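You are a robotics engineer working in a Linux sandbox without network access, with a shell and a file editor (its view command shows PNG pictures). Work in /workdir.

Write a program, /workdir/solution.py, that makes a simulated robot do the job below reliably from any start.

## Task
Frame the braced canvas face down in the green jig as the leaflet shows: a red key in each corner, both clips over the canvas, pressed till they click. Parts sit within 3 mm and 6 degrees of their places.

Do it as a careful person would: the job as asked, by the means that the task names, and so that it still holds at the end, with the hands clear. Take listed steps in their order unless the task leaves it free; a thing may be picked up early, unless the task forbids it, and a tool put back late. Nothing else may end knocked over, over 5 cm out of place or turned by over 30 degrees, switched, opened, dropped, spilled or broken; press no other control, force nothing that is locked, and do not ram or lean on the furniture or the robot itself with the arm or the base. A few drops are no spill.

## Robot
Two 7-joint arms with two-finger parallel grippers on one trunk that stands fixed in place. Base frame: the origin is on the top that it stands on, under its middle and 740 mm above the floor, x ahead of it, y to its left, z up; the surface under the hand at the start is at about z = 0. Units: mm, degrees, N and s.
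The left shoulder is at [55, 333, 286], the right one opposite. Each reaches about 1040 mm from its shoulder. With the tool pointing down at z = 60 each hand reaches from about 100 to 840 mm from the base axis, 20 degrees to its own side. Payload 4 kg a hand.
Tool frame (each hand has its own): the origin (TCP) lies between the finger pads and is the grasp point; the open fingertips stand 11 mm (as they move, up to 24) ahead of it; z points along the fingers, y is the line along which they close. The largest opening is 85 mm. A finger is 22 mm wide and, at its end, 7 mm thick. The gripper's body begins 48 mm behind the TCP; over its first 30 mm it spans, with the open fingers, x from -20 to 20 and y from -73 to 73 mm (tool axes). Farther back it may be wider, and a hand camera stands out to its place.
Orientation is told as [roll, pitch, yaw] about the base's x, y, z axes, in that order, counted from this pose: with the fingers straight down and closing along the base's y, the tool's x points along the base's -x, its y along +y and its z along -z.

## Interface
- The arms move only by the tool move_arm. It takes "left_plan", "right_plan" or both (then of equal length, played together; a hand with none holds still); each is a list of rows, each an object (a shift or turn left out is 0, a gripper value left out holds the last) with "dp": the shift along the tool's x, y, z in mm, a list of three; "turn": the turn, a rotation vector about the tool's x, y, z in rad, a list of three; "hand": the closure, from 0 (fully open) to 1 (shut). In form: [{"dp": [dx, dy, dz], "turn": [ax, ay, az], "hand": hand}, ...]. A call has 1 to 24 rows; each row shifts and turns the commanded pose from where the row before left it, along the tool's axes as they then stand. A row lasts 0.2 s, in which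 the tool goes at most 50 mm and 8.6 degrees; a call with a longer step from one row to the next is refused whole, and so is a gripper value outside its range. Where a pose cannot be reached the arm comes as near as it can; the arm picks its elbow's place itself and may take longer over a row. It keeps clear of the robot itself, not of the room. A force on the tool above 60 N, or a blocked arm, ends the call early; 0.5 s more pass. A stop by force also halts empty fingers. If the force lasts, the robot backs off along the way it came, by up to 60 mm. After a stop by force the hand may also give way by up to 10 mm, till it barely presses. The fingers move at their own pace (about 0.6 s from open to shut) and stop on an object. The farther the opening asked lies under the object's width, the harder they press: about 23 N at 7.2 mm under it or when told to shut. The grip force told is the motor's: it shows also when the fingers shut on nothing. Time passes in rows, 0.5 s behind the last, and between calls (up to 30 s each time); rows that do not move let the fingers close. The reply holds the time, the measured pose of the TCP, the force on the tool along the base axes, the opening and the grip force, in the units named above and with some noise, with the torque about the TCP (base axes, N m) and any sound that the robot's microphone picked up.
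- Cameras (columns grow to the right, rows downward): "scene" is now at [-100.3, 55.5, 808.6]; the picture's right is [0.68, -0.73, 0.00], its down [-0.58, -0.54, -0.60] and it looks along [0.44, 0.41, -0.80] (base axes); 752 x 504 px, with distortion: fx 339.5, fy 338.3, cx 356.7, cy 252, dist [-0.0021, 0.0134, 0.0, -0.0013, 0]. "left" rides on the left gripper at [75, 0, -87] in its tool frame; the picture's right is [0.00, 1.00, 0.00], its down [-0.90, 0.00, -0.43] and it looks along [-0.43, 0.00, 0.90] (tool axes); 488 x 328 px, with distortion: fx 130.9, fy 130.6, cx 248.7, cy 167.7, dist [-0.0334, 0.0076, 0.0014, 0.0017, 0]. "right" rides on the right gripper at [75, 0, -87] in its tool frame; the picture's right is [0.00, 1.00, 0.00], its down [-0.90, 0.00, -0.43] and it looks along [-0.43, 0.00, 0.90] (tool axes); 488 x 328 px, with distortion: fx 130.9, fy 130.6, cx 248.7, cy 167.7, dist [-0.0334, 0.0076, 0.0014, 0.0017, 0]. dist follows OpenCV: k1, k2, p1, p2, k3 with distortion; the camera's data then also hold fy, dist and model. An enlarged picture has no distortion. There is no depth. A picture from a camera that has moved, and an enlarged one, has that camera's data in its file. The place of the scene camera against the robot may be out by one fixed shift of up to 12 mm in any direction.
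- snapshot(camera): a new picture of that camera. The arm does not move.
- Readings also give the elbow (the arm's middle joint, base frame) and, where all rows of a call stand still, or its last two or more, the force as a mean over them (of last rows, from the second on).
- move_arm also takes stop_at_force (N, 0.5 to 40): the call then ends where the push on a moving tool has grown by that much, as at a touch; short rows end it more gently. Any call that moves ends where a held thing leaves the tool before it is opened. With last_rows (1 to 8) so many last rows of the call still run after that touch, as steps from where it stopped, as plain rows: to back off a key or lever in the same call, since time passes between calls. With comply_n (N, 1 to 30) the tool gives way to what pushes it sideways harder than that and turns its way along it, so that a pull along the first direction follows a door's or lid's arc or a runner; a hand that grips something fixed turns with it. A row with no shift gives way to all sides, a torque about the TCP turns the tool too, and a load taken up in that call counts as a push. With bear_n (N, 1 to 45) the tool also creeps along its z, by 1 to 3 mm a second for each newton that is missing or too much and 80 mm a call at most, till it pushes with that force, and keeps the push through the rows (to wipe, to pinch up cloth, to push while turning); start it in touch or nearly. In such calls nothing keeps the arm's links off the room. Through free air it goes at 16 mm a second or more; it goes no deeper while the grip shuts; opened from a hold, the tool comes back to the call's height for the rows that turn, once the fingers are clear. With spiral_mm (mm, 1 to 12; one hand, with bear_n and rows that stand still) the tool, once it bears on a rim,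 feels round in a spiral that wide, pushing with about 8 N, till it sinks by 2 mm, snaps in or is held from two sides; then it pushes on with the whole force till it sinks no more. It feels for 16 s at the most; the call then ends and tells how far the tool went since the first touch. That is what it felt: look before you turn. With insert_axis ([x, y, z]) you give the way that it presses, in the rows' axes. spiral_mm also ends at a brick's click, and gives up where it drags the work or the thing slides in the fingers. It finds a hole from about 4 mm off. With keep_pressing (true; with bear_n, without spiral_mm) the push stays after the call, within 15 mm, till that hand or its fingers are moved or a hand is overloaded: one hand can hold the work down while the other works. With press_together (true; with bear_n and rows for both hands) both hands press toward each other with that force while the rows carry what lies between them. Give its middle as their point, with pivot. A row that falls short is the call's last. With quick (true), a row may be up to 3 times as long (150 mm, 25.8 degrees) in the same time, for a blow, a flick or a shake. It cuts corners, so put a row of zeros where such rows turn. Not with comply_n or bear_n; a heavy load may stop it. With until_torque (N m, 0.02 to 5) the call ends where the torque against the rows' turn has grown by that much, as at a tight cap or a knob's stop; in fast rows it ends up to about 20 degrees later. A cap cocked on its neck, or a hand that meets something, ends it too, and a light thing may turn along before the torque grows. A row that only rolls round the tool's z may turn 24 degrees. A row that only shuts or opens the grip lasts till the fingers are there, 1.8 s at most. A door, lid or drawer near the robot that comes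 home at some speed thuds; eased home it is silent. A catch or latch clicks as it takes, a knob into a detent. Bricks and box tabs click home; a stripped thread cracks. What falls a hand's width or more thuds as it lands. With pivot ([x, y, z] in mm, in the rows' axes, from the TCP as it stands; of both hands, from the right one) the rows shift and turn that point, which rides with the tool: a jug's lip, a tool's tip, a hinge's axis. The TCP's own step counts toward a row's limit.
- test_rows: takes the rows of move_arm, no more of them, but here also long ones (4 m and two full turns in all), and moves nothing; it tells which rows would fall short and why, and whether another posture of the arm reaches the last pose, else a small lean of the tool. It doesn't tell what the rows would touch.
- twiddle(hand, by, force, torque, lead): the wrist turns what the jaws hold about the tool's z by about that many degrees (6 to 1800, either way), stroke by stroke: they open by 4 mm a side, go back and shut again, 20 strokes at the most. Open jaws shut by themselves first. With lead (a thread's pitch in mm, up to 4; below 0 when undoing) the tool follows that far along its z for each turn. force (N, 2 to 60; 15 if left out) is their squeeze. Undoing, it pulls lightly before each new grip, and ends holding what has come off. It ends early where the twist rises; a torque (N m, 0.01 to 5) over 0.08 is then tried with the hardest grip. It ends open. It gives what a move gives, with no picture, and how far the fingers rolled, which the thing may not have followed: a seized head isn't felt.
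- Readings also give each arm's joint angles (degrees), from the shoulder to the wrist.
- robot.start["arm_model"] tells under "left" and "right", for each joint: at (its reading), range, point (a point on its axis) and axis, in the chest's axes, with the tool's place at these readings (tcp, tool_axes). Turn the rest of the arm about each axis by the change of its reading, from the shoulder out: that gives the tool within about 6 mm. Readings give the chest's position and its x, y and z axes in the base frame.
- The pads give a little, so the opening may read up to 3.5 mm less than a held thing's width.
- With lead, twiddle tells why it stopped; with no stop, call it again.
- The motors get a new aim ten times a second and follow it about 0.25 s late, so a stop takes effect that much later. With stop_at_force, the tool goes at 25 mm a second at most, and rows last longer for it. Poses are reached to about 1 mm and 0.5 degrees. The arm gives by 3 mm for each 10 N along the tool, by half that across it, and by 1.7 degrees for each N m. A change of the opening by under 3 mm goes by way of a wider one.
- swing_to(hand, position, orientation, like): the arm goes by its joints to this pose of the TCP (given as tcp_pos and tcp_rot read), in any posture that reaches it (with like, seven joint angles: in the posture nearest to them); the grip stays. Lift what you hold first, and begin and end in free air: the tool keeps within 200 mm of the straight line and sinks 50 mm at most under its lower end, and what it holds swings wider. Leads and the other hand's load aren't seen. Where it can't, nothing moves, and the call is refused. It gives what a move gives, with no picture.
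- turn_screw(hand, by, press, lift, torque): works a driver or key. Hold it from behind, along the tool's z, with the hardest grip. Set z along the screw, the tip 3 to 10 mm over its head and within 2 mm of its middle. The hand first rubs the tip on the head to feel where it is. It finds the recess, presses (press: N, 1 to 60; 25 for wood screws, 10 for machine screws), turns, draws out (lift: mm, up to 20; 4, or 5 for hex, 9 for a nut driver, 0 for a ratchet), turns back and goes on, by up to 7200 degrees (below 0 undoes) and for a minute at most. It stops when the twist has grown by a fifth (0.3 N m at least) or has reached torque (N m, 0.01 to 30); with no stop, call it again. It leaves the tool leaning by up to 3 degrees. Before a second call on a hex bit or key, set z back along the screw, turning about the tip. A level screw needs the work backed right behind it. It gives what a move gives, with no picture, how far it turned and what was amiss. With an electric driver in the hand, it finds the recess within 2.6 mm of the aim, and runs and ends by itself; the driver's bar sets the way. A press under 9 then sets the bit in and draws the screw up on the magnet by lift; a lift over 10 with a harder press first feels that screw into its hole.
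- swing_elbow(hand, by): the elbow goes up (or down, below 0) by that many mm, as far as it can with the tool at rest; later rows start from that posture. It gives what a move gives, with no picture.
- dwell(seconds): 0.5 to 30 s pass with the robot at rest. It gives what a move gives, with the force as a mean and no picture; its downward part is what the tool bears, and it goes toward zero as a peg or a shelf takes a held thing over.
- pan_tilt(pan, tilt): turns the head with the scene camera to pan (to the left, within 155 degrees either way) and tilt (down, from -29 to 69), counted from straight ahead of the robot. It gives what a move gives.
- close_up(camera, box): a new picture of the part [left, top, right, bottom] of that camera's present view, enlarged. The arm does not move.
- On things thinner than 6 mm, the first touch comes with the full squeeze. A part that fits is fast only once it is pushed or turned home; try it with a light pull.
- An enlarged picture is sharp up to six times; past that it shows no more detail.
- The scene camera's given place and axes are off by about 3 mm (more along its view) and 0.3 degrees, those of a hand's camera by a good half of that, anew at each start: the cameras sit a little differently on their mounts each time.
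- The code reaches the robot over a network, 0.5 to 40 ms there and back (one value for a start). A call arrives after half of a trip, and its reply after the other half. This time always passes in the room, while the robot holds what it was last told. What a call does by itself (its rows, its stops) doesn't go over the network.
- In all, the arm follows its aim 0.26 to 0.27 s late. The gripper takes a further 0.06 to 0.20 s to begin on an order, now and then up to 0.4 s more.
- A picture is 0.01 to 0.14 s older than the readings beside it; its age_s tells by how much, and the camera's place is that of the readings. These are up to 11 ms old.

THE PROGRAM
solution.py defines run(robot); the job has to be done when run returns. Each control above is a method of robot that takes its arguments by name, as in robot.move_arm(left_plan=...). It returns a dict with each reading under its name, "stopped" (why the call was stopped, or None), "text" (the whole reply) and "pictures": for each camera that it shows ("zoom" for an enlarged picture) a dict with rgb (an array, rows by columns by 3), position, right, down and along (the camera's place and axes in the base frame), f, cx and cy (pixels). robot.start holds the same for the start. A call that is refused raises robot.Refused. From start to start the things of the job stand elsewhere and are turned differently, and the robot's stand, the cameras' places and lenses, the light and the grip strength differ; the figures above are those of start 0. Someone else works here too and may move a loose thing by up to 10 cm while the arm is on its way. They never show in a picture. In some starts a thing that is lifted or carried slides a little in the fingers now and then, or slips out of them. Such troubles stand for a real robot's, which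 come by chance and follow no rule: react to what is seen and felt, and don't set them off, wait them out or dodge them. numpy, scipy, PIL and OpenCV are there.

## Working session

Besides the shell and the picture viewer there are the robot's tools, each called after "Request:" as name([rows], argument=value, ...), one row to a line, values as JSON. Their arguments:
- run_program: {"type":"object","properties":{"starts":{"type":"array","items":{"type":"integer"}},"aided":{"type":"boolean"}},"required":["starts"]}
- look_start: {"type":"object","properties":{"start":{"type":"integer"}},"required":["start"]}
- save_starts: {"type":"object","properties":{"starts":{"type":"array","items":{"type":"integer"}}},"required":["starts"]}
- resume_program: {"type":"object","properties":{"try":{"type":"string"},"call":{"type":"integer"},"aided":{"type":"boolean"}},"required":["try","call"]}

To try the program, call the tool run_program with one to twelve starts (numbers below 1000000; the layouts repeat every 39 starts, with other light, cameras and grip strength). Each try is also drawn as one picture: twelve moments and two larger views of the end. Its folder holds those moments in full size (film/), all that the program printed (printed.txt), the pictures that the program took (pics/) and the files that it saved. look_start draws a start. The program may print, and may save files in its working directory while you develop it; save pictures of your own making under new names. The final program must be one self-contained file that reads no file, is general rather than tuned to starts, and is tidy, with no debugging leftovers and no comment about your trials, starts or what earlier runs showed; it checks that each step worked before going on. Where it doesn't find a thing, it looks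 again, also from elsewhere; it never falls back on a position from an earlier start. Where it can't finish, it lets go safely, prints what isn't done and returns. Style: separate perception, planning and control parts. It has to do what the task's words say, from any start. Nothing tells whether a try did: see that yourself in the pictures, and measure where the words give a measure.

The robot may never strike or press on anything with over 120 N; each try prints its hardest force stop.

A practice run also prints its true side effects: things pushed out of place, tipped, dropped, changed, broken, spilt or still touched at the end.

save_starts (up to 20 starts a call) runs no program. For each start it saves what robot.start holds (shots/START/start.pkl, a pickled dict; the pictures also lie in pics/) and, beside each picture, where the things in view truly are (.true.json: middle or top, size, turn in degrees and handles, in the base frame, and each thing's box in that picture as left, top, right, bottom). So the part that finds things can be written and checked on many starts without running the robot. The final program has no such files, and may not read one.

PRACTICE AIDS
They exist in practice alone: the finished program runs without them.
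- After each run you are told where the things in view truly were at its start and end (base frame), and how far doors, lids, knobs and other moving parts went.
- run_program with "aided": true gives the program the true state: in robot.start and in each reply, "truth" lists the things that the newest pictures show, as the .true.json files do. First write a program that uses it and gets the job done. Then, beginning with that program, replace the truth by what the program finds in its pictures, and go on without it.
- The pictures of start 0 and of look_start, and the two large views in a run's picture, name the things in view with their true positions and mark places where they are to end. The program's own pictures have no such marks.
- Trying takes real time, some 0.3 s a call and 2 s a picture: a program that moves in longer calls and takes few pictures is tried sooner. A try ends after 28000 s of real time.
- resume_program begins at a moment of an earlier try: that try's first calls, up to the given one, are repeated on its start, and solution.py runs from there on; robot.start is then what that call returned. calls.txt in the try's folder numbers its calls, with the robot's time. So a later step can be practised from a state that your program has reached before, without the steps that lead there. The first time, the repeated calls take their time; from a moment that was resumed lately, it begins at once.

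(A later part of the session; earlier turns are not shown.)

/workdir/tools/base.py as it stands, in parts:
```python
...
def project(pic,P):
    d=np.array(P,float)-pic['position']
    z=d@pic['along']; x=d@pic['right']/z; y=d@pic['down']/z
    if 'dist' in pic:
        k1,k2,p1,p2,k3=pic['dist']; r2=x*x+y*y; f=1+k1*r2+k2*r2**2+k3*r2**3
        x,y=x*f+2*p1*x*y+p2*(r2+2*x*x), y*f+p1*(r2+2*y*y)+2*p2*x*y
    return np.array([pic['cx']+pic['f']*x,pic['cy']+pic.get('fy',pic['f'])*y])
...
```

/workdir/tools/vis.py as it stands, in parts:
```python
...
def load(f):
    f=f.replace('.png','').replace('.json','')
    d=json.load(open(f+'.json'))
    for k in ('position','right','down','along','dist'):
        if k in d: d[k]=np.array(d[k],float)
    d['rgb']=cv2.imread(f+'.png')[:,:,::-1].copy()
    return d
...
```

View /workdir/view/a.png

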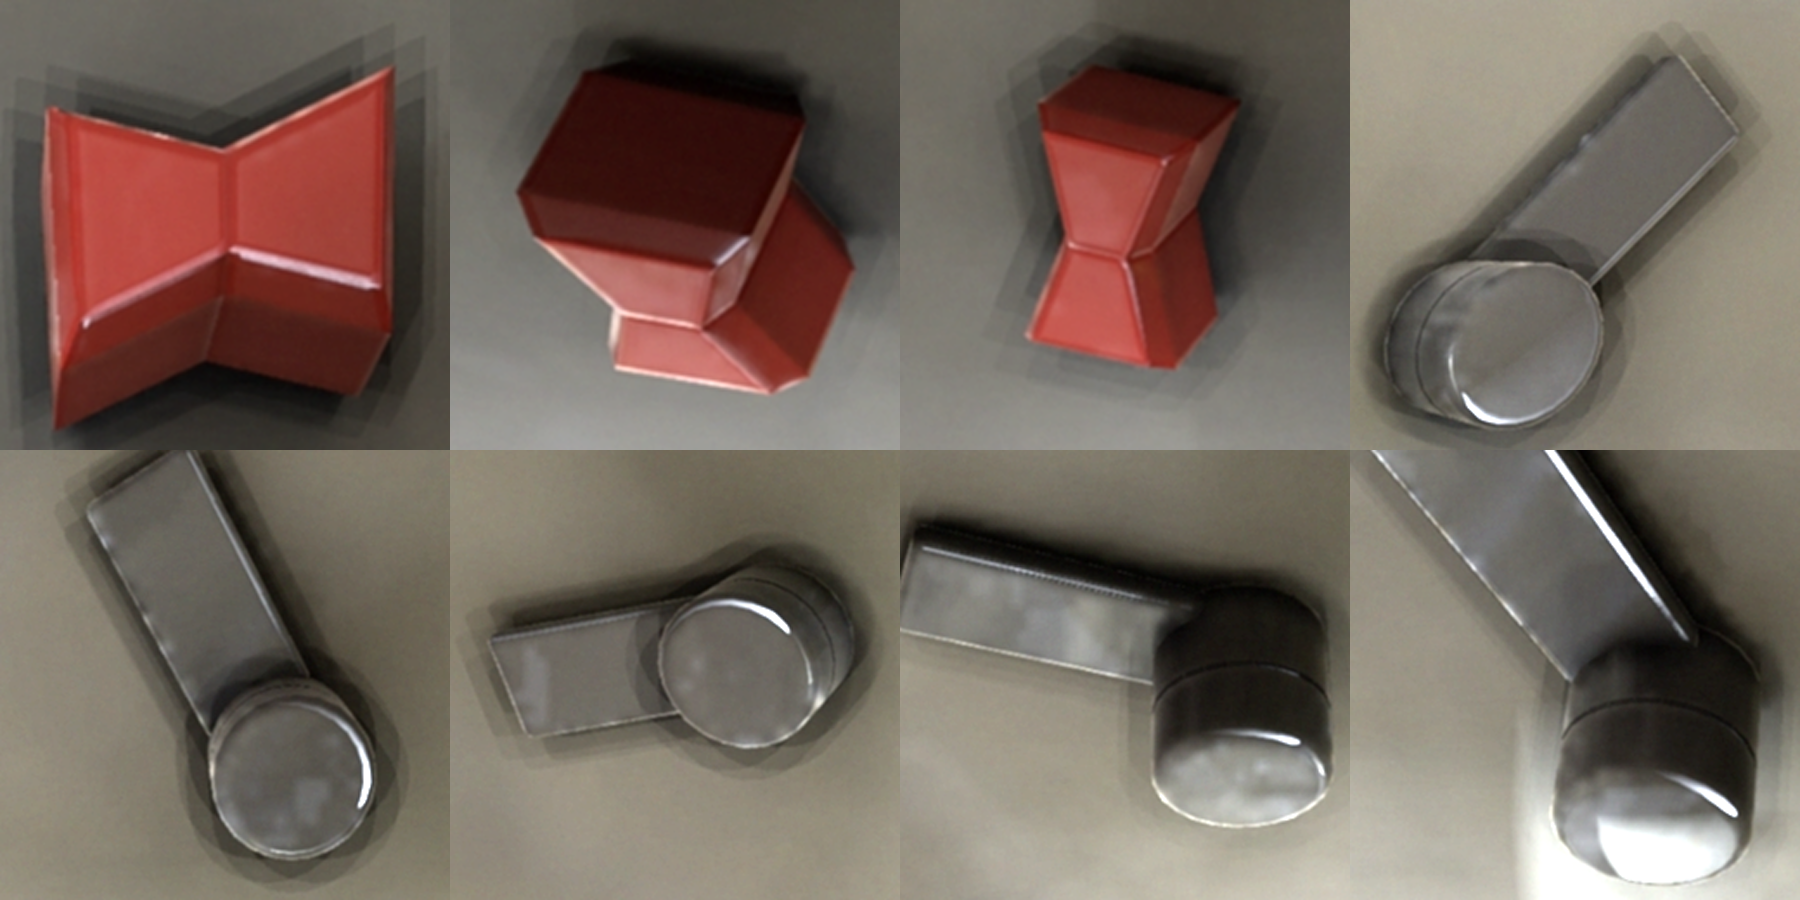

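```bash
cd /workdir; cat > src/00_head.py <<'EOF'
"""Frames the braced canvas in the green jig, in the order of the leaflet.

Layout of this file: geometry, part models, perception, planning, control, the job.
Lengths are in mm and angles in radians; a pose is a 4 x 4 matrix.
"""
import itertools
import re
from dataclasses import dataclass, field

import cv2
import numpy as np
from scipy import fft, ndimage
from scipy.spatial import ConvexHull
from scipy.spatial.transform import Rotation

DEG = np.pi / 180
UP = np.array([0.0, 0.0, 1.0])


class Trouble(Exception):
    """A step did not work out; the message tells why."""


# ======================================================================================
# Geometry
# ======================================================================================

def rigid(shift=(0, 0, 0), turn=(0, 0, 0)):
    """The pose with this shift and this rotation vector."""
    pose = np.eye(4)
    pose[:3, :3] = Rotation.from_rotvec(turn).as_matrix()
    pose[:3, 3] = shift
    return pose


def flat(x, y, z=0.0, yaw=0.0):
    """A level pose."""
    return rigid((x, y, z), (0, 0, yaw))


def shifted(pose, by):
    """The pose moved along the base axes."""
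    return rigid(by) @ pose


def inverse(pose):
    return np.linalg.inv(pose)


def apply(pose, points):
    return np.asarray(points, float) @ pose[:3, :3].T + pose[:3, 3]


def place_of(pose):
    return pose[:3, 3]


def yaw_of(pose):
    return np.arctan2(pose[1, 0], pose[0, 0])


def turn_of(pose):
    return Rotation.from_matrix(pose[:3, :3]).as_rotvec()


def levelled(pose, z):
    return flat(pose[0, 3], pose[1, 3], z, yaw_of(pose))


def gap_between(a, b):
    """Distance and angle between two poses."""
    return norm(place_of(a) - place_of(b)), norm(turn_of(inverse(a) @ b))


def norm(vectors):
    return np.linalg.norm(vectors, axis=-1)


def unit(vectors):
    return vectors / np.maximum(norm(vectors), 1e-9)[..., None]


def wrap(angle):
    return (angle + np.pi) % (2 * np.pi) - np.pi


def at_height(outline, z):
    return np.c_[outline, np.full(len(outline), float(z))]


def rectangle(x0, x1, y0, y1):
    x0, x1 = sorted((x0, x1))
    y0, y1 = sorted((y0, y1))
    return np.array([(x0, y0), (x1, y0), (x1, y1), (x0, y1)], float)


def circle(radius, x=0.0, y=0.0, corners=24):
    angles = np.arange(corners) * 2 * np.pi / corners
    return np.c_[x + radius * np.cos(angles), y + radius * np.sin(angles)]


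def inset(outline, by):
    """An anticlockwise outline with each side moved inward."""
    along = unit(np.roll(outline, -1, 0) - outline)
    inward = np.c_[-along[:, 1], along[:, 0]]
    before = np.roll(inward, 1, 0)
    return outline + by * (inward + before) / (1 + (inward * before).sum(1))[:, None]


def prism(outline, z0, z1):
    return np.vstack([at_height(outline, z0), at_height(outline, z1)])


class Solid:
    """A convex body, kept as the planes that bound it."""

    def __init__(self, corners, planes=None):
        self.corners = np.asarray(corners, float)
        if planes is None:
            planes = np.unique(ConvexHull(self.corners).equations.round(5), axis=0)
        self.planes = planes

    def moved(self, pose):
        return Solid(apply(pose, self.corners), self.planes @ inverse(pose))

    def grown(self, by):
        return Solid(self.corners, self.planes - [0, 0, 0, by])

    def distance(self, points):
        """A lower bound of the distance to the points; below 0 inside."""
        return (points @ self.planes[:, :3].T + self.planes[:, 3]).max(-1)

    def hides(self, points, eye):
        """Whether the body stands between each point and the eye."""
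        start = points @ self.planes[:, :3].T + self.planes[:, 3]
        rate = (self.planes[:, :3] @ eye + self.planes[:, 3]) - start
        rate = np.where(np.abs(rate) < 1e-9, 1e-9, rate)
        crossing = -start / rate
        enter = np.where(rate < 0, crossing, 0).max(1)
        leave = np.where(rate > 0, crossing, 1).min(1)
        return np.maximum(enter, 0) < np.minimum(leave, 1)


class Shape:
    """What a camera sees of a thing (edges) and what it takes up (solids)."""

    def __init__(self, cue):
        self.cue = cue                      # the colour measure in which its edges show
        self.edges = np.zeros((0, 4, 3))    # two ends and the normals of the two faces
        self.sharp = np.zeros(0, bool)      # shows also where it is no part of the silhouette
        self.solids = []

    def add_edges(self, a, b, normal_a, normal_b, sharp):
        rows = np.stack(np.broadcast_arrays(a, b, normal_a, normal_b), 1)
        self.edges = np.concatenate([self.edges, rows])
        self.sharp = np.r_[self.sharp, np.full(len(rows), sharp)]

    def add_mark(self, outline, z, closed=True):
        """An outline on a face that looks up."""
        ring = at_height(outline, z)
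        ends = (ring, np.roll(ring, -1, 0)) if closed else (ring[:-1], ring[1:])
        self.add_edges(*ends, UP, UP, True)

    def add_tower(self, levels, sharp=(), convex=True):
        """A body through (outline, height) levels, from the bottom up."""
        rings = [at_height(outline, z) for outline, z in levels]
        sides = [unit(np.cross(np.roll(low, -1, 0) - low, high - low))
                 for low, high in zip(rings, rings[1:])]
        faces = [-UP] + sides + [UP]
        for i, ring in enumerate(rings):
            self.add_edges(ring, np.roll(ring, -1, 0), faces[i], faces[i + 1], i in sharp)
        for low, high, side in zip(rings, rings[1:], sides):
            self.add_edges(low, high, np.roll(side, 1, 0), side, False)
        if convex:
            self.solids.append(Solid(np.vstack(rings)))

    def solids_at(self, pose):
        return [solid.moved(pose) for solid in self.solids]

    def corners_at(self, pose):
        return apply(pose, np.vstack([solid.corners for solid in self.solids]))
EOF
cat > src/10_models.py <<'EOF'


# ======================================================================================
# Part models. Each part's origin is on its underside, with z up as it lies in the frame.
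# ======================================================================================

BOARD_HALF = (147.0, 121.5)     # the jig's board; x runs along the long mouldings
BOARD_TOP = 12.0
NEST_HALF = (125.0, 99.5)       # the inner faces of its corner blocks
BLOCK_WIDTH, BLOCK_REACH, BLOCK_HEIGHT = 16.0, 40.0, 12.0
BLOCK_BEVEL = (2.0, 5.0)        # inward, downward
SCREW_X, SCREW_RADIUS = 139.0, 4.0

FRAME_HALF = (124.0, 98.5)      # half the lengths of the long and the short mouldings
MOULDING_WIDTH, MOULDING_HEIGHT = 34.0, 22.0
LIP_WIDTH, LIP_HEIGHT = 7.0, 7.0
POCKET_ALONG = 24.0             # from the tip of a mitre to the middle of its pocket
POCKET = (11.3, 6.8, 3.8)       # reach from the mitre, half width there, half width at the mitre
POCKET_DEPTH = 12.0
PIN_Y, PIN_RADIUS, PIN_HEIGHT = 0.0, 2.5, 7.0

KEY = (11.0, 6.5, 3.5)          # half length, half width at the ends, half width at the waist
KEY_HEIGHT = 15.0
KEY_FOOT, KEY_HEAD = (1.0, 3.0), (1.0, 3.0)     # bevels: inward, along the height

CANVAS_HALF, CANVAS_HEIGHT = (88.9, 63.5), 15.0
CANVAS_BAR, BRACE_WIDTH, CLOTH = 22.0, 18.0, 1.0

CLIP_RADIUS, CLIP_HEIGHT = 8.0, 16.0
TONGUE = (31.0, 6.0, 2.0)       # reach along y, half width, thickness

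QUADRANTS = ((1, 1), (-1, 1), (-1, -1), (1, -1))


def jig_shape():
    shape = Shape("green")
    (bx, by), (nx, ny) = BOARD_HALF, NEST_HALF
    board = rectangle(-bx, bx, -by, by)
    shape.add_tower([(board, 0), (board, BOARD_TOP)])
    top = BOARD_TOP + BLOCK_HEIGHT
    for sx, sy in QUADRANTS:
        across = rectangle(sx * nx, sx * (nx + BLOCK_WIDTH),
                           sy * (ny - BLOCK_REACH), sy * (ny + BLOCK_WIDTH))
        along = rectangle(sx * (nx - BLOCK_REACH), sx * nx, sy * ny, sy * (ny + BLOCK_WIDTH))
        for block in (across, along):
            shape.add_tower([(block, BOARD_TOP), (block, top - BLOCK_BEVEL[1]),
                             (inset(block, BLOCK_BEVEL[0]), top)])
    for x in (-SCREW_X, SCREW_X):
        shape.add_mark(circle(SCREW_RADIUS, x, corners=16), BOARD_TOP + 0.3)
    return shape


def mitred(half_length, width):
    """Outline of a moulding whose outer face is at y = -MOULDING_WIDTH / 2."""
    y = -MOULDING_WIDTH / 2
    return np.array([(-half_length, y), (half_length, y),
                     (half_length - width, y + width), (width - half_length, y + width)])


def moulding_shape(half_length, with_pin):
    shape = Shape("any")
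    body = mitred(half_length, MOULDING_WIDTH)
    foot = mitred(half_length, MOULDING_WIDTH + LIP_WIDTH)
    reach, wide, narrow = POCKET
    along, inward = np.array([-1, 1]) / 2 ** 0.5, np.array([-1, -1]) / 2 ** 0.5
    pocket = np.array([body[1] + (POCKET_ALONG + a) * along + b * inward
                       for a, b in ((-narrow, 0), (-wide, reach), (wide, reach), (narrow, 0))])
    end = np.vstack([body[1], pocket, body[2]])
    shape.top = np.vstack([end, end[::-1] * [-1, 1]])
    shape.add_mark(shape.top, MOULDING_HEIGHT)
    shape.solids += [Solid(prism(body, 0, MOULDING_HEIGHT)), Solid(prism(foot, 0, LIP_HEIGHT))]
    if with_pin:
        pin = circle(PIN_RADIUS, 0, PIN_Y, corners=8)
        shape.solids.append(Solid(prism(pin, MOULDING_HEIGHT, MOULDING_HEIGHT + PIN_HEIGHT)))
    return shape


def key_shape():
    shape = Shape("red")
    a, b, c = KEY
    bow = np.array([(a, -b), (a, b), (0, c), (-a, b), (-a, -b), (0, -c)])
    levels = [(inset(bow, KEY_FOOT[0]), 0), (bow, KEY_FOOT[1]),
              (bow, KEY_HEIGHT - KEY_HEAD[1]), (inset(bow, KEY_HEAD[0]), KEY_HEIGHT)]
    shape.add_tower(levels, convex=False)
    for wing in ([0, 1, 2, 5], [2, 3, 4, 5]):
        shape.solids.append(Solid(np.vstack([at_height(o[wing], z) for o, z in levels])))
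    return shape


def canvas_shape():
    shape = Shape("any")
    (cx, cy), bar, brace = CANVAS_HALF, CANVAS_BAR, BRACE_WIDTH / 2
    shape.top = rectangle(-cx, cx, -cy, cy)
    shape.add_mark(shape.top, CANVAS_HEIGHT)
    shape.add_mark(rectangle(bar - cx, cx - bar, bar - cy, cy - bar), CANVAS_HEIGHT)
    shape.solids.append(Solid(prism(shape.top, 0, CLOTH)))
    shape.solids.append(Solid(prism(rectangle(-brace, brace, -cy, cy), 0, CANVAS_HEIGHT)))
    for s in (-1, 1):
        shape.add_mark(np.array([(s * brace, bar - cy), (s * brace, cy - bar)]), CANVAS_HEIGHT, False)
        for outline in (rectangle(s * cx, s * (cx - bar), -cy, cy),
                        rectangle(-cx, cx, s * cy, s * (cy - bar))):
            shape.solids.append(Solid(prism(outline, 0, CANVAS_HEIGHT)))
    return shape


def clip_shape():
    shape = Shape("dark")
    knob = circle(CLIP_RADIUS, corners=32)
    shape.add_tower([(knob, 0), (knob, CLIP_HEIGHT - 0.7), (inset(knob, 0.7), CLIP_HEIGHT)])
    reach, half, thickness = TONGUE
    tongue = rectangle(-half, half, 4, reach)
    shape.add_tower([(tongue, 0), (tongue, thickness)])
    return shape


JIG = jig_shape()
SHAPES = {"long moulding": moulding_shape(FRAME_HALF[0], True),
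          "short moulding": moulding_shape(FRAME_HALF[1], False),
          "key": key_shape(), "canvas": canvas_shape(), "clip": clip_shape()}

# The gripper, in the tool frame.
FULL_OPENING = 85.3
PAD_HALF_WIDTH, PAD_THICKNESS, PAD_LENGTH = 11.0, 7.0, 38.0
CAMERA_PLACE = np.array([75.0, 0.0, -87.0])


def fingertip(opening):
    """How far the fingertips stand ahead of the TCP; they ride on a parallel linkage."""
    return np.sqrt(57.15 ** 2 - (opening / 2 - 4.9) ** 2) - 32.9


def gripper_solids(opening):
    tip, inner = fingertip(opening), opening / 2
    solids = [Solid(prism(rectangle(-38, 38, -43, 43), -142, -62)),
              Solid(prism(rectangle(-20, 20, -30, 30), -62, -48))]
    for s in (-1, 1):
        def slice_at(z, half, y0, y1):
            return at_height(rectangle(-half, half, s * y0, s * y1), z)
        root = tip - PAD_LENGTH
        solids += [
            Solid(np.vstack([slice_at(z, PAD_HALF_WIDTH, inner, inner + PAD_THICKNESS)
                             for z in (root, tip)])),
            Solid(np.vstack([slice_at(z, 8, inner + 2, inner + 15) for z in (root, tip - 7)])),
            Solid(np.vstack([slice_at(root + 4, 19, inner, inner + 18),
                             slice_at(root - 18, 19, max(inner - 18, 0), inner + 34),
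                             slice_at(-62, 19, 0, 66 + opening / 12),
                             slice_at(-85, 19, 0, 66 + opening / 12)]))]
    return solids
EOF
cat > src/20_fit.py <<'EOF'


# ======================================================================================
# Perception, part 1: pictures, and fitting a part's edges to them
# ======================================================================================

LEVEL_MOVES = np.eye(6)[[0, 1, 5]]      # twists (shift, turn) of a thing that lies on a surface
ALL_MOVES = np.eye(6)


class View:
    """One picture with its camera (pose columns: right, down, along)."""

    def __init__(self, picture, correction=None, occluders=()):
        self.rgb = np.asarray(picture["rgb"])
        self.size = np.array(self.rgb.shape[1::-1])
        axes = np.column_stack([picture["right"], picture["down"], picture["along"]])
        self.pose = rigid(picture["position"], Rotation.from_matrix(axes).as_rotvec())
        if correction is not None:
            self.pose = correction(self.pose)
        self.focal = np.array([picture["f"], picture.get("fy", picture["f"])])
        self.centre = np.array([picture["cx"], picture["cy"]]) - PIXEL_ORIGIN
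        self.dist = picture.get("dist")
        self.occluders = list(occluders)
        self._cues = {}

    @property
    def eye(self):
        return place_of(self.pose)

    def project(self, points):
        """Pixels of the points; far outside the picture for those behind the camera."""
        local = (np.asarray(points, float) - self.eye) @ self.pose[:3, :3]
        depth = local[..., 2:]
        xy = np.where(depth > 5, local[..., :2] / np.maximum(depth, 5), 9.0).clip(-3, 3)
        if self.dist is not None:
            k1, k2, p1, p2, k3 = self.dist
            x, y = xy[..., 0], xy[..., 1]
            r2 = x * x + y * y
            radial = 1 + r2 * (k1 + r2 * (k2 + r2 * k3))
            xy = np.stack([x * radial + 2 * p1 * x * y + p2 * (r2 + 2 * x * x),
                           y * radial + p1 * (r2 + 2 * y * y) + 2 * p2 * x * y], -1)
        return xy * self.focal + self.centre

    def contains(self, pixels, border=0):
        return np.all((pixels >= border) & (pixels <= self.size - 1 - border), -1)

    def sees(self, points, border=0, others=()):
        seen = self.contains(self.project(points), border)
        for solid in itertools.chain(self.occluders, others):
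            if not seen.any():
                break
            seen[seen] = ~solid.hides(points[seen], self.eye)
        return seen

    def pixels_per_mm(self, point):
        return self.focal[0] / max((point - self.eye) @ self.pose[:3, 2], 20)

    def colours(self, points):
        return sample(self.rgb.astype(np.float32), self.project(points))

    def cue(self, name):
        if name not in self._cues:
            self._cues[name] = colour_cue(self.rgb, name)
        return self._cues[name]

    def edge_field(self, name, blur):
        key = name, round(blur, 1)
        if key not in self._cues:
            self._cues[key] = edge_field(self.cue(name), key[1])
        return self._cues[key]


PIXEL_ORIGIN = 0.5


def sample(image, pixels):
    """Bilinear values of an image at an array of (column, row)."""
    grid = np.asarray(pixels, np.float32).reshape(len(pixels), -1, 2)
    values = cv2.remap(image, grid[..., 0], grid[..., 1], cv2.INTER_LINEAR,
                       borderMode=cv2.BORDER_REPLICATE)
    return values.reshape(pixels.shape[:-1] + (-1,))


def colour_cue(rgb, name):
    """Channels, free of the overall brightness, in which a kind of edge stands out."""
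    image = cv2.GaussianBlur(rgb.astype(np.float32), (0, 0), 0.6)
    r, g, b = np.moveaxis(image, -1, 0)
    grey = (r + g + b) / 3
    level = cv2.GaussianBlur(grey, (0, 0), 6) + 12
    if name == "red":
        channels = [np.maximum(r - 1.25 * g - 4, 0) / level]
    elif name == "green":
        channels = [2.5 * (g - r) / level]
    elif name == "dark":
        channels = [np.log(grey + 8), 3 * cv2.GaussianBlur(np.log((b + 8) / (r + 8)), (0, 0), 1)]
    else:
        channels = [grey / level, 0.7 * (r - b) / level]
    return np.stack(channels, -1)


def edge_field(cue, blur):
    """At each pixel, the direction of an edge (doubled angle) times its strength from 0 to 1."""
    gx, gy = (cv2.Sobel(cue, cv2.CV_32F, *order, scale=1 / 8).reshape(cue.shape)
              for order in ((1, 0), (0, 1)))
    tensor = np.stack([(gx * gx - gy * gy).sum(-1), 2 * (gx * gy).sum(-1),
                       (gx * gx + gy * gy).sum(-1)], -1)
    tensor = cv2.GaussianBlur(tensor, (0, 0), 0.8)
    energy = tensor[..., 2]
    floor = max(6 * float(np.median(energy[::4, ::4])), 0.012 ** 2)
    scale = energy + floor + 0.5 * cv2.GaussianBlur(energy, (0, 0), 4)
    field_ = tensor[..., :2] / scale[..., None]
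    return cv2.GaussianBlur(field_, (0, 0), blur) * np.sqrt(1 + blur * blur / 2)


class EdgePoints:
    """Points along the edges of a shape that one view shows."""

    def __init__(self, shape, pose, view, others=(), spacing=6.0, border=4):
        a, b, normal_a, normal_b = np.moveaxis(shape.edges, 1, 0)
        to_eye = apply(inverse(pose), view.eye) - (a + b) / 2
        front_a, front_b = (normal_a * to_eye).sum(1) > 0, (normal_b * to_eye).sum(1) > 0
        shown = (front_a != front_b) | (shape.sharp & front_a & front_b)
        a, b = a[shown], b[shown]
        pixels = norm(b - a) * view.focal[0] / norm(to_eye[shown])
        counts = np.clip(np.round(pixels / spacing), 1, 150).astype(int)
        edge = np.repeat(np.arange(len(a)), counts)
        share = (np.arange(len(edge)) - np.repeat(np.cumsum(counts) - counts, counts) + 0.5) / counts[edge]
        local = a[edge] + share[:, None] * (b - a)[edge]
        points = apply(pose, local)
        along = view.project(points + 0.1 * unit(b - a)[edge] @ pose[:3, :3].T) - view.project(points)
        own = [solid.grown(-0.15) for solid in shape.solids_at(pose)]
        keep = view.sees(points, border, itertools.chain(own, others))
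        keep &= norm(along) > 0.03 * view.pixels_per_mm(place_of(pose))
        self.view, self.local, self.points = view, local[keep], points[keep]
        self.pixels = view.project(self.points)
        self.along = unit(along[keep])
        self.across = self.along[:, ::-1] * [-1, 1]
        self.edge = np.flatnonzero(shown)[edge[keep]]

    def __len__(self):
        return len(self.points)

    def flow(self, twists, pivot):
        """Pixel motion (point, twist, 2) for each unit twist about the pivot."""
        arm = self.points[:, None] - pivot
        step = 1e-3 * (twists[:, :3] + np.cross(twists[:, 3:], arm))
        return (self.view.project(self.points[:, None] + step) - self.pixels[:, None]) * 1e3

    def match(self, cue, reach):
        """Offset across each edge, in pixels, to the best step near it, and how clear that is."""
        offsets = np.arange(-reach - 2, reach + 2.01, 0.5)
        lines = self.pixels[:, None] + offsets[:, None] * self.across[:, None]
        image = self.view.cue(cue)
        profile = sum(sample(image, lines + t * self.along[:, None]) for t in (-2, -1, 0, 1, 2)) / 5
        slope = np.gradient(profile, 0.5, axis=1)
        strength = np.sqrt(ndimage.gaussian_filter1d((slope ** 2).sum(-1), 2.0 if cue == "dark" else 1.0, axis=1))
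        is_peak = strength >= ndimage.maximum_filter1d(strength, 3, axis=1)
        is_peak[:, :2] = is_peak[:, -2:] = False
        best = np.argmax(strength * is_peak * np.exp(-0.5 * (offsets / reach) ** 2), 1).clip(1, len(offsets) - 2)
        rows = np.arange(len(best))
        before, peak, after = (strength[rows, best + i] for i in (-1, 0, 1))
        offset = offsets[best] + 0.25 * (before - after) / np.minimum(before - 2 * peak + after, -1e-9)
        clarity = is_peak[rows, best] * peak ** 2 / (peak ** 2 + 0.015 ** 2)
        return np.where(clarity > 0, offset, 0), clarity

    def doubled_angle(self):
        nx, ny = self.across.T
        return np.c_[nx * nx - ny * ny, 2 * nx * ny]


@dataclass
class Fit:
    pose: np.ndarray
    score: float        # the share of the edges in sight that were found where the model has them
    doubt: np.ndarray   # standard deviation along each twist
    count: int          # how many edge points were in sight


def twisted(pose, twist, pivot):
    return rigid(pivot + twist[:3], twist[3:]) @ shifted(pose, -pivot)


def vote(shape, pose, views, reach, turns, others=(), steps=8):
    """The pose within reach, shifted level and turned about z, whose edges the views bear out best."""
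    step = reach / steps
    axis = np.arange(-steps, steps + 1) * step
    shifts = np.stack(np.meshgrid(axis, axis), -1).reshape(-1, 2).astype(np.float32)
    best = (-np.inf, pose)
    for turn in turns:
        turned = twisted(pose, np.r_[0, 0, 0, 0, 0, turn], place_of(pose))
        total, count = np.zeros(len(shifts)), 8
        for view in views:
            scale = view.pixels_per_mm(place_of(pose))
            blur = max(1.0, 0.5 * step * scale)
            found = EdgePoints(shape, turned, view, others, spacing=max(5, 2 * blur))
            if len(found):
                moved = found.pixels[:, None] + shifts @ found.flow(LEVEL_MOVES[:2], place_of(pose))
                values = sample(view.edge_field(shape.cue, blur), moved) * view.contains(moved)[..., None]
                total += np.einsum("nsk,nk->s", values, found.doubled_angle())
                count += len(found)
        i = np.argmax(total)
        if total[i] / count > best[0]:
            best = (total[i] / count, shifted(turned, np.r_[shifts[i], 0]))
    return best[1]


def refine(shape, pose, views, twists=LEVEL_MOVES, others=(), reach=6.0, pivot=None, slack=(5.0, 0.1)):
    """Robust least squares of the edges' offsets; `slack` is how far the pose is expected to be out."""
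    pivot = place_of(pose) if pivot is None else pivot
    stiffness = (norm(twists[:, :3]) / slack[0]) ** 2 + (norm(twists[:, 3:]) / slack[1]) ** 2
    moved = np.zeros(len(twists))
    for width in (reach, 0.6 * reach, max(0.35 * reach, 2.0), 2.0, 2.0):
        sights = [EdgePoints(shape, pose, view, others) for view in views]
        sights = [sight for sight in sights if len(sight)]
        if not sights:
            return Fit(pose, 0.0, 1 / np.sqrt(stiffness), 0)
        rates = np.vstack([np.einsum("ntk,nk->nt", s.flow(twists, pivot), s.across) for s in sights])
        offset, clarity = np.hstack([s.match(shape.cue, width) for s in sights])
        step = np.zeros(len(twists))
        for _ in range(5):
            weight = clarity / (1 + ((offset - rates @ step) / (0.4 * width)) ** 2) ** 2
            normal = rates.T @ (weight[:, None] * rates) / 4 + np.diag(stiffness)
            step = np.linalg.solve(normal, rates.T @ (weight * offset) / 4 - stiffness * moved)
        moved += step
        pose = twisted(pose, step @ twists, pivot)
    score = np.mean(clarity * (np.abs(offset - rates @ step) < 1.3))
    return Fit(pose, float(score), np.sqrt(np.diag(np.linalg.inv(normal))), len(offset))


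def locate(shape, pose, views, reach, turn, others=()):
    """Where a level thing lies, given that it is within `reach` and `turn` of the pose."""
    radius = norm(shape.corners_at(np.eye(4))[:, :2]).max()
    scale = max(view.pixels_per_mm(place_of(pose)) for view in views)
    while True:
        step = max(reach / 8, 1.5 / scale)
        count = int(np.ceil(turn * radius / (2 * step)))
        pose = vote(shape, pose, views, reach, np.linspace(-turn, turn, 2 * count + 1), others,
                    steps=max(1, round(reach / step)))
        if step * scale < 3.5:
            return refine(shape, pose, views, others=others)
        reach, turn = 2.5 * step, min(turn, 4 * step / radius)
EOF
cat > tools/dev.py <<'EOF'
import glob, pickle, json, time, sys
for f in sorted(glob.glob('/workdir/src/*.py')):
    exec(compile(open(f).read(), f, 'exec'))
np.set_printoptions(suppress=True,precision=2,linewidth=200)
def overlay(view, items, sc=2, gain=1.0):
    im=np.clip(view.rgb[:,:,::-1]*gain,0,255).astype(np.uint8)
    im=cv2.resize(im,None,fx=sc,fy=sc,interpolation=cv2.INTER_CUBIC)
    for shape,pose in items:
        e=EdgePoints(shape,pose,view,spacing=5)
        for p in e.pixels: cv2.circle(im,tuple(np.round((p+0.5)*sc-0.5).astype(int).tolist()),0 if sc<2 else 1,(255,255,0),-1)
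    return im
def sheet(ims,cols,name='view/a.png'):
    h=max(i.shape[0] for i in ims); w=max(i.shape[1] for i in ims)
    ims=[cv2.copyMakeBorder(i,0,h-i.shape[0],0,w-i.shape[1],cv2.BORDER_CONSTANT) for i in ims]
    while len(ims)%cols: ims.append(ims[0]*0)
    cv2.imwrite('/workdir/'+name,np.vstack([np.hstack(ims[i:i+cols]) for i in range(0,len(ims),cols)]))
def tool_of(e):
    T=np.eye(4); T[:3,:3]=e['R']; T[:3,3]=e['p']; return T
EOF
cat > /tmp/f1.py <<'EOF'
exec(open('tools/dev.py').read())
log7=pickle.load(open('runs/007_start3/log.pkl','rb')); log8=pickle.load(open('runs/008_start3/log.pkl','rb'))
def V(e): return View(e['pic'],occluders=[s.moved(tool_of(e)).grown(1.5) for s in gripper_solids(85)])
ims=[]
for tag,shape,pose,reach in (('key',SHAPES['key'],flat(297,408,0,65*DEG),3),('clip',SHAPES['clip'],flat(377,434,0,20*DEG)@flat(0,11.5,0,np.pi),3),('clip',SHAPES['clip'],flat(377,434,0,20*DEG)@flat(0,-11.5),3),('long',SHAPES['long moulding'],flat(300,283,0,0)@flat(0,-3.5),8),('long',SHAPES['long moulding'],flat(300,283,0,np.pi)@flat(0,-3.5),8),('canvas',SHAPES['canvas'],flat(326,-420,0,9*DEG),5)):
    vs=[V(e) for e in log8 if e['tag']==tag]
    t=time.time(); f=locate(shape,pose,vs[:4],reach,0.1); print(tag,place_of(f.pose),yaw_of(f.pose)/DEG,f.score,f.doubt,f.count,time.time()-t)
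    if f.score>0.3: ims+=[overlay(v,[(shape,f.pose)],1,2 if tag in('clip','key') else 1) for v in vs[:3]]
vs=[V(e) for e in log7[:20]]
f=locate(JIG,flat(295,0,0,np.pi/2),vs,4,0.02); print(place_of(f.pose),yaw_of(f.pose)/DEG,f.score,f.doubt,f.count)
ims+=[overlay(vs[i],[(JIG,f.pose)],1) for i in (5,10,14)]
sheet(ims,3)
EOF
python3 /tmp/f1.py
```

```text
key [296.95 407.69   0.  ] 64.8068893826435 0.4307222039496992 [0.07 0.07 0.01] 264 0.21141624450683594
clip [372.17 447.17   0.  ] -157.57404293005897 0.30869264578226435 [0.08 0.08 0.01] 372 0.33797335624694824
clip [379.57 423.78   0.  ] 17.767675801566693 0.4162922811933926 [0.07 0.07 0.  ] 350 0.35728955268859863
long [300.68 279.56   0.  ] 0.12894024244865832 0.842621269100529 [0.15 0.04 0.  ] 254 0.6378426551818848
long [294.23 279.54   0.  ] -179.86494178574003 0.7134673316112329 [0.28 0.04 0.  ] 231 0.6137514114379883
canvas [ 326.75 -418.41    0.  ] 9.471088232236877 0.545756401781871 [0.08 0.09 0.  ] 492 0.5568597316741943
[295.01  -0.06   0.  ] 90.17473954991895 0.40575204836801404 [0.04 0.03 0.  ] 2419
```

View /workdir/view/a.png

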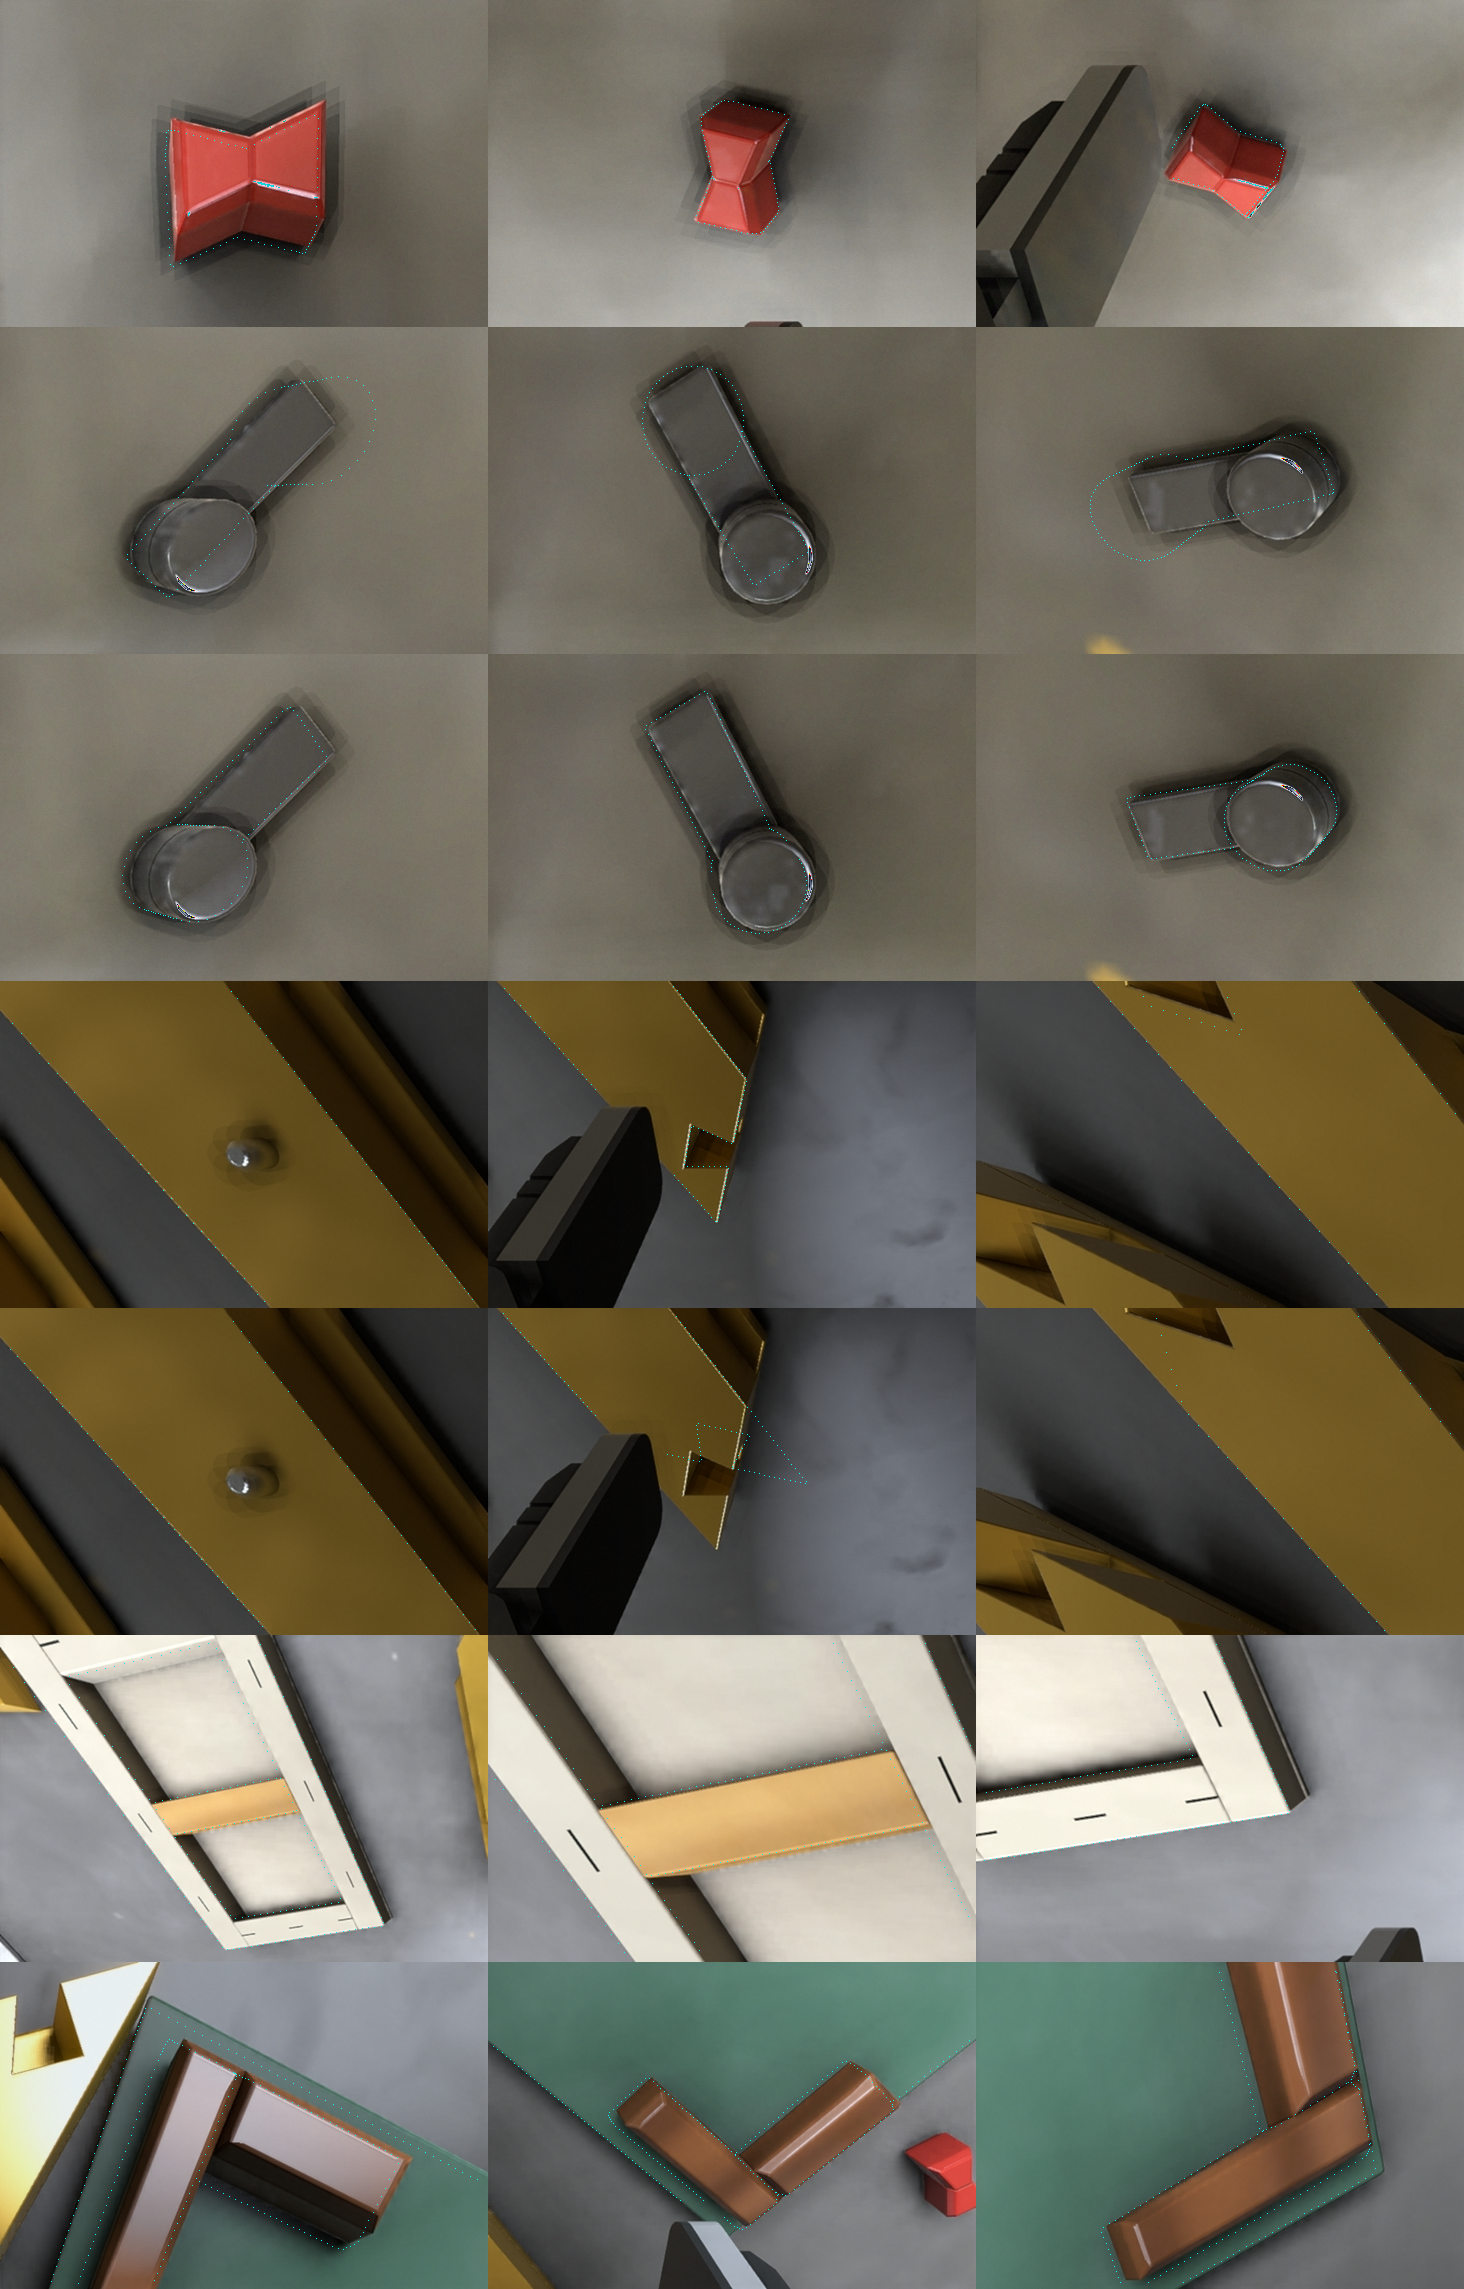

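```bash
cd /workdir; cat > /tmp/ba.py <<'EOF'
exec(open('tools/dev.py').read())
log7=pickle.load(open('runs/007_start3/log.pkl','rb')); log8=pickle.load(open('runs/008_start3/log.pkl','rb'))
G=globals()
BLOCK_WIDTH=14.0; NEST_HALF=(125.,100.5); BOARD_HALF=(147.,122.5)
dims=[('BOARD_HALF',0),('BOARD_HALF',1),('NEST_HALF',0),('NEST_HALF',1),('BLOCK_WIDTH',None),('BLOCK_REACH',None),('BLOCK_HEIGHT',None),('BLOCK_BEVEL',0),('BLOCK_BEVEL',1),('SCREW_X',None),('SCREW_RADIUS',None),('BOARD_TOP',None),
 ('FRAME_HALF',0),('FRAME_HALF',1),('MOULDING_WIDTH',None),('MOULDING_HEIGHT',None),('POCKET_ALONG',None),('POCKET',0),('POCKET',1),('POCKET',2),
 ('KEY',0),('KEY',1),('KEY',2),('KEY_HEIGHT',None),('KEY_FOOT',0),('KEY_FOOT',1),('KEY_HEAD',0),('KEY_HEAD',1),
 ('CANVAS_HALF',0),('CANVAS_HALF',1),('CANVAS_HEIGHT',None),('CANVAS_BAR',None),('BRACE_WIDTH',None),('CLIP_RADIUS',None),('CLIP_HEIGHT',None),('TONGUE',0),('TONGUE',1),('TONGUE',2)]
def bump(d,x):
    n,i=d
    if i is None: G[n]+=x
    else: v=list(G[n]); v[i]+=x; G[n]=tuple(v)
def shapes(): return dict(jig=jig_shape(),long=moulding_shape(FRAME_HALF[0],True),short=moulding_shape(FRAME_HALF[1],False),key=key_shape(),canvas=canvas_shape(),clip=clip_shape())
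poses=dict(jig=flat(295,0,0,np.pi/2),long=flat(300.3,279.6,0,0),short=flat(380,-176,0,-178*DEG)@flat(0,-3.5),key=flat(297,407.7,0,65*DEG),canvas=flat(326.5,-419,0,9.4*DEG),clip=flat(380.3,423.4,0,19*DEG))
E=[(e,'jig') for e in log7[:21]]+[(e,e['tag']) for e in log8 if e['tag'] in poses]
shift={s:np.mean([e['pic']['position']-e['p']-e['R']@CAMERA_PLACE for e,_ in E if e['side']==s],0) for s in ('left','right')}; print(shift)
mount={s:np.eye(4) for s in shift}
def V(e): return View(e['pic'],lambda P:shifted(P,-shift[e['side']]),[s.moved(tool_of(e)).grown(1.5) for s in gripper_solids(85)])
views=[V(e) for e,_ in E]; base=[v.pose.copy() for v in views]
names=list(poses); nd=len(dims); N=nd+3*len(names)+12; tot=np.zeros(N)
for it,width in enumerate([12,10,8,6,5,4,3,3,2,2,2,2]):
    S=shapes(); SD=[]
    for d in dims: bump(d,.01); SD.append(shapes()); bump(d,-.01)
    A=[];b=[];w=[];tags=[]
    for (e,tag),v,B in zip(E,views,base):
        v.pose=B@mount[e['side']]
        oth=[s for n in poses if n!=tag for s in S[n].solids_at(poses[n])]
        s=EdgePoints(S[tag],poses[tag],v,oth,spacing=4)
        if not len(s): continue
        o,c=s.match(S[tag].cue,width); J=np.zeros((len(s),N))
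        ed=S[tag].edges[s.edge]; sh=norm(s.local-ed[:,0])/norm(ed[:,1]-ed[:,0])
        for k,sd in enumerate(SD):
            e2=sd[tag].edges[s.edge]; J[:,k]=((v.project(apply(poses[tag],e2[:,0]+sh[:,None]*(e2[:,1]-e2[:,0])))-s.pixels)*s.across).sum(1)*100
        k=nd+3*names.index(tag); J[:,k:k+3]=np.einsum('ntk,nk->nt',s.flow(LEVEL_MOVES,place_of(poses[tag])),s.across)
        R=v.pose[:3,:3]; tw=-np.block([[R.T,np.zeros((3,3))],[np.zeros((3,3)),R.T]]); k=N-12+6*(e['side']=='right')
        J[:,k:k+6]=np.einsum('ntk,nk->nt',s.flow(tw,v.eye),s.across)
        A.append(J);b.append(o);w.append(c);tags+=[tag]*len(o)
    A=np.vstack(A);b=np.hstack(b);c=np.hstack(w);x=np.zeros(N)
    st=np.r_[np.full(nd,1.),[.01,.01,1]*len(names),([.25]*3+[1/.006**2]*3)*2]*4
    st[dims.index(('BOARD_TOP',None))]=1e4
    for _ in range(6):
        w=c/(1+((b-A@x)/(.4*width))**2)**2; H=A.T@(w[:,None]*A)/4+np.diag(st); x=np.linalg.solve(H,A.T@(w*b)/4-st*tot)
    tot+=x
    for d,dx in zip(dims,x): bump(d,dx)
    for i,n in enumerate(names): poses[n]=twisted(poses[n],x[nd+3*i:nd+3*i+3]@LEVEL_MOVES,place_of(poses[n]))
    for i,s in enumerate(('left','right')): k=N-12+6*i; mount[s]=mount[s]@rigid(x[k:k+3],x[k+3:k+6])
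r=b-A@x; tags=np.array(tags); sd=np.sqrt(np.diag(np.linalg.inv(H)))
for n in names: print(n,place_of(poses[n]),round(yaw_of(poses[n])/DEG,2),'score',np.mean((c*(abs(r)<1.3))[tags==n]).round(2),'mad',np.median(abs(r[tags==n])).round(2))
print('; '.join('%s%s %.2f(%.2f)'%(n,'' if i is None else i,G[n] if i is None else G[n][i],s) for (n,i),s in zip(dims,sd)))
for i,s in enumerate(mount): print(s,place_of(mount[s]),turn_of(mount[s])/DEG,sd[N-12+6*i:][:3],sd[N-9+6*i:][:3]/DEG)
pickle.dump((poses,mount,shift),open('/tmp/ba.pkl','wb'))
ims=[]
for tag,idx in (('key',(0,4,1)),('clip',(0,1,5)),('jig',(5,10,14))):
    vs=[v for v,(e,t) in zip(views,E) if t==tag]; ims+=[overlay(vs[i],[(S[tag],poses[tag])],1,2 if tag in('clip','key') else 1) for i in idx]
sheet(ims,3)
EOF
python3 /tmp/ba.py
```

```text
{'left': array([-0.34, -0.15, -0.05]), 'right': array([0.11, 1.32, 0.88])}
jig [295.3    0.29   0.  ] 90.01 score 0.91 mad 0.36
long [300.17 279.8    0.  ] 0.03 score 0.91 mad 0.33
short [ 380.36 -172.02    0.  ] -177.93 score 0.98 mad 0.25
key [297.28 407.95   0.  ] 65.01 score 0.72 mad 0.46
canvas [ 326.47 -420.06    0.  ] 9.31 score 0.96 mad 0.22
clip [380.59 423.77   0.  ] 19.89 score 0.67 mad 0.44
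BOARD_HALF0 147.40(0.04); BOARD_HALF1 121.54(0.04); NEST_HALF0 124.87(0.04); NEST_HALF1 99.95(0.03); BLOCK_WIDTH 14.00(0.05); BLOCK_REACH 40.09(0.04); BLOCK_HEIGHT 12.74(0.22); BLOCK_BEVEL0 2.03(0.16); BLOCK_BEVEL1 3.57(0.23); SCREW_X 138.86(0.07); SCREW_RADIUS 3.96(0.04); BOARD_TOP 12.00(0.01); FRAME_HALF0 123.97(0.08); FRAME_HALF1 98.33(0.09); MOULDING_WIDTH 33.80(0.03); MOULDING_HEIGHT 21.85(0.04); POCKET_ALONG 23.91(0.07); POCKET0 11.20(0.07); POCKET1 7.07(0.09); POCKET2 4.02(0.09); KEY0 10.99(0.04); KEY1 6.33(0.05); KEY2 3.43(0.09); KEY_HEIGHT 14.62(0.11); KEY_FOOT0 1.48(0.12); KEY_FOOT1 2.60(0.17); KEY_HEAD0 0.96(0.09); KEY_HEAD1 2.68(0.21); CANVAS_HALF0 89.07(0.05); CANVAS_HALF1 63.49(0.04); CANVAS_HEIGHT 14.21(0.12); CANVAS_BAR 19.87(0.03); BRACE_WIDTH 17.59(0.07); CLIP_RADIUS 7.97(0.03); CLIP_HEIGHT 15.66(0.08); TONGUE0 31.01(0.06); TONGUE1 6.01(0.03); TONGUE2 2.32(0.08)
left [-0.58 -0.31  1.53] [-0.07 -0.08  0.08] [0.03 0.04 0.04] [0.01 0.01 0.01]
right [ 0.43  0.52 -0.67] [ 0.07 -0.17  0.14] [0.06 0.08 0.08] [0.02 0.01 0.01]
```

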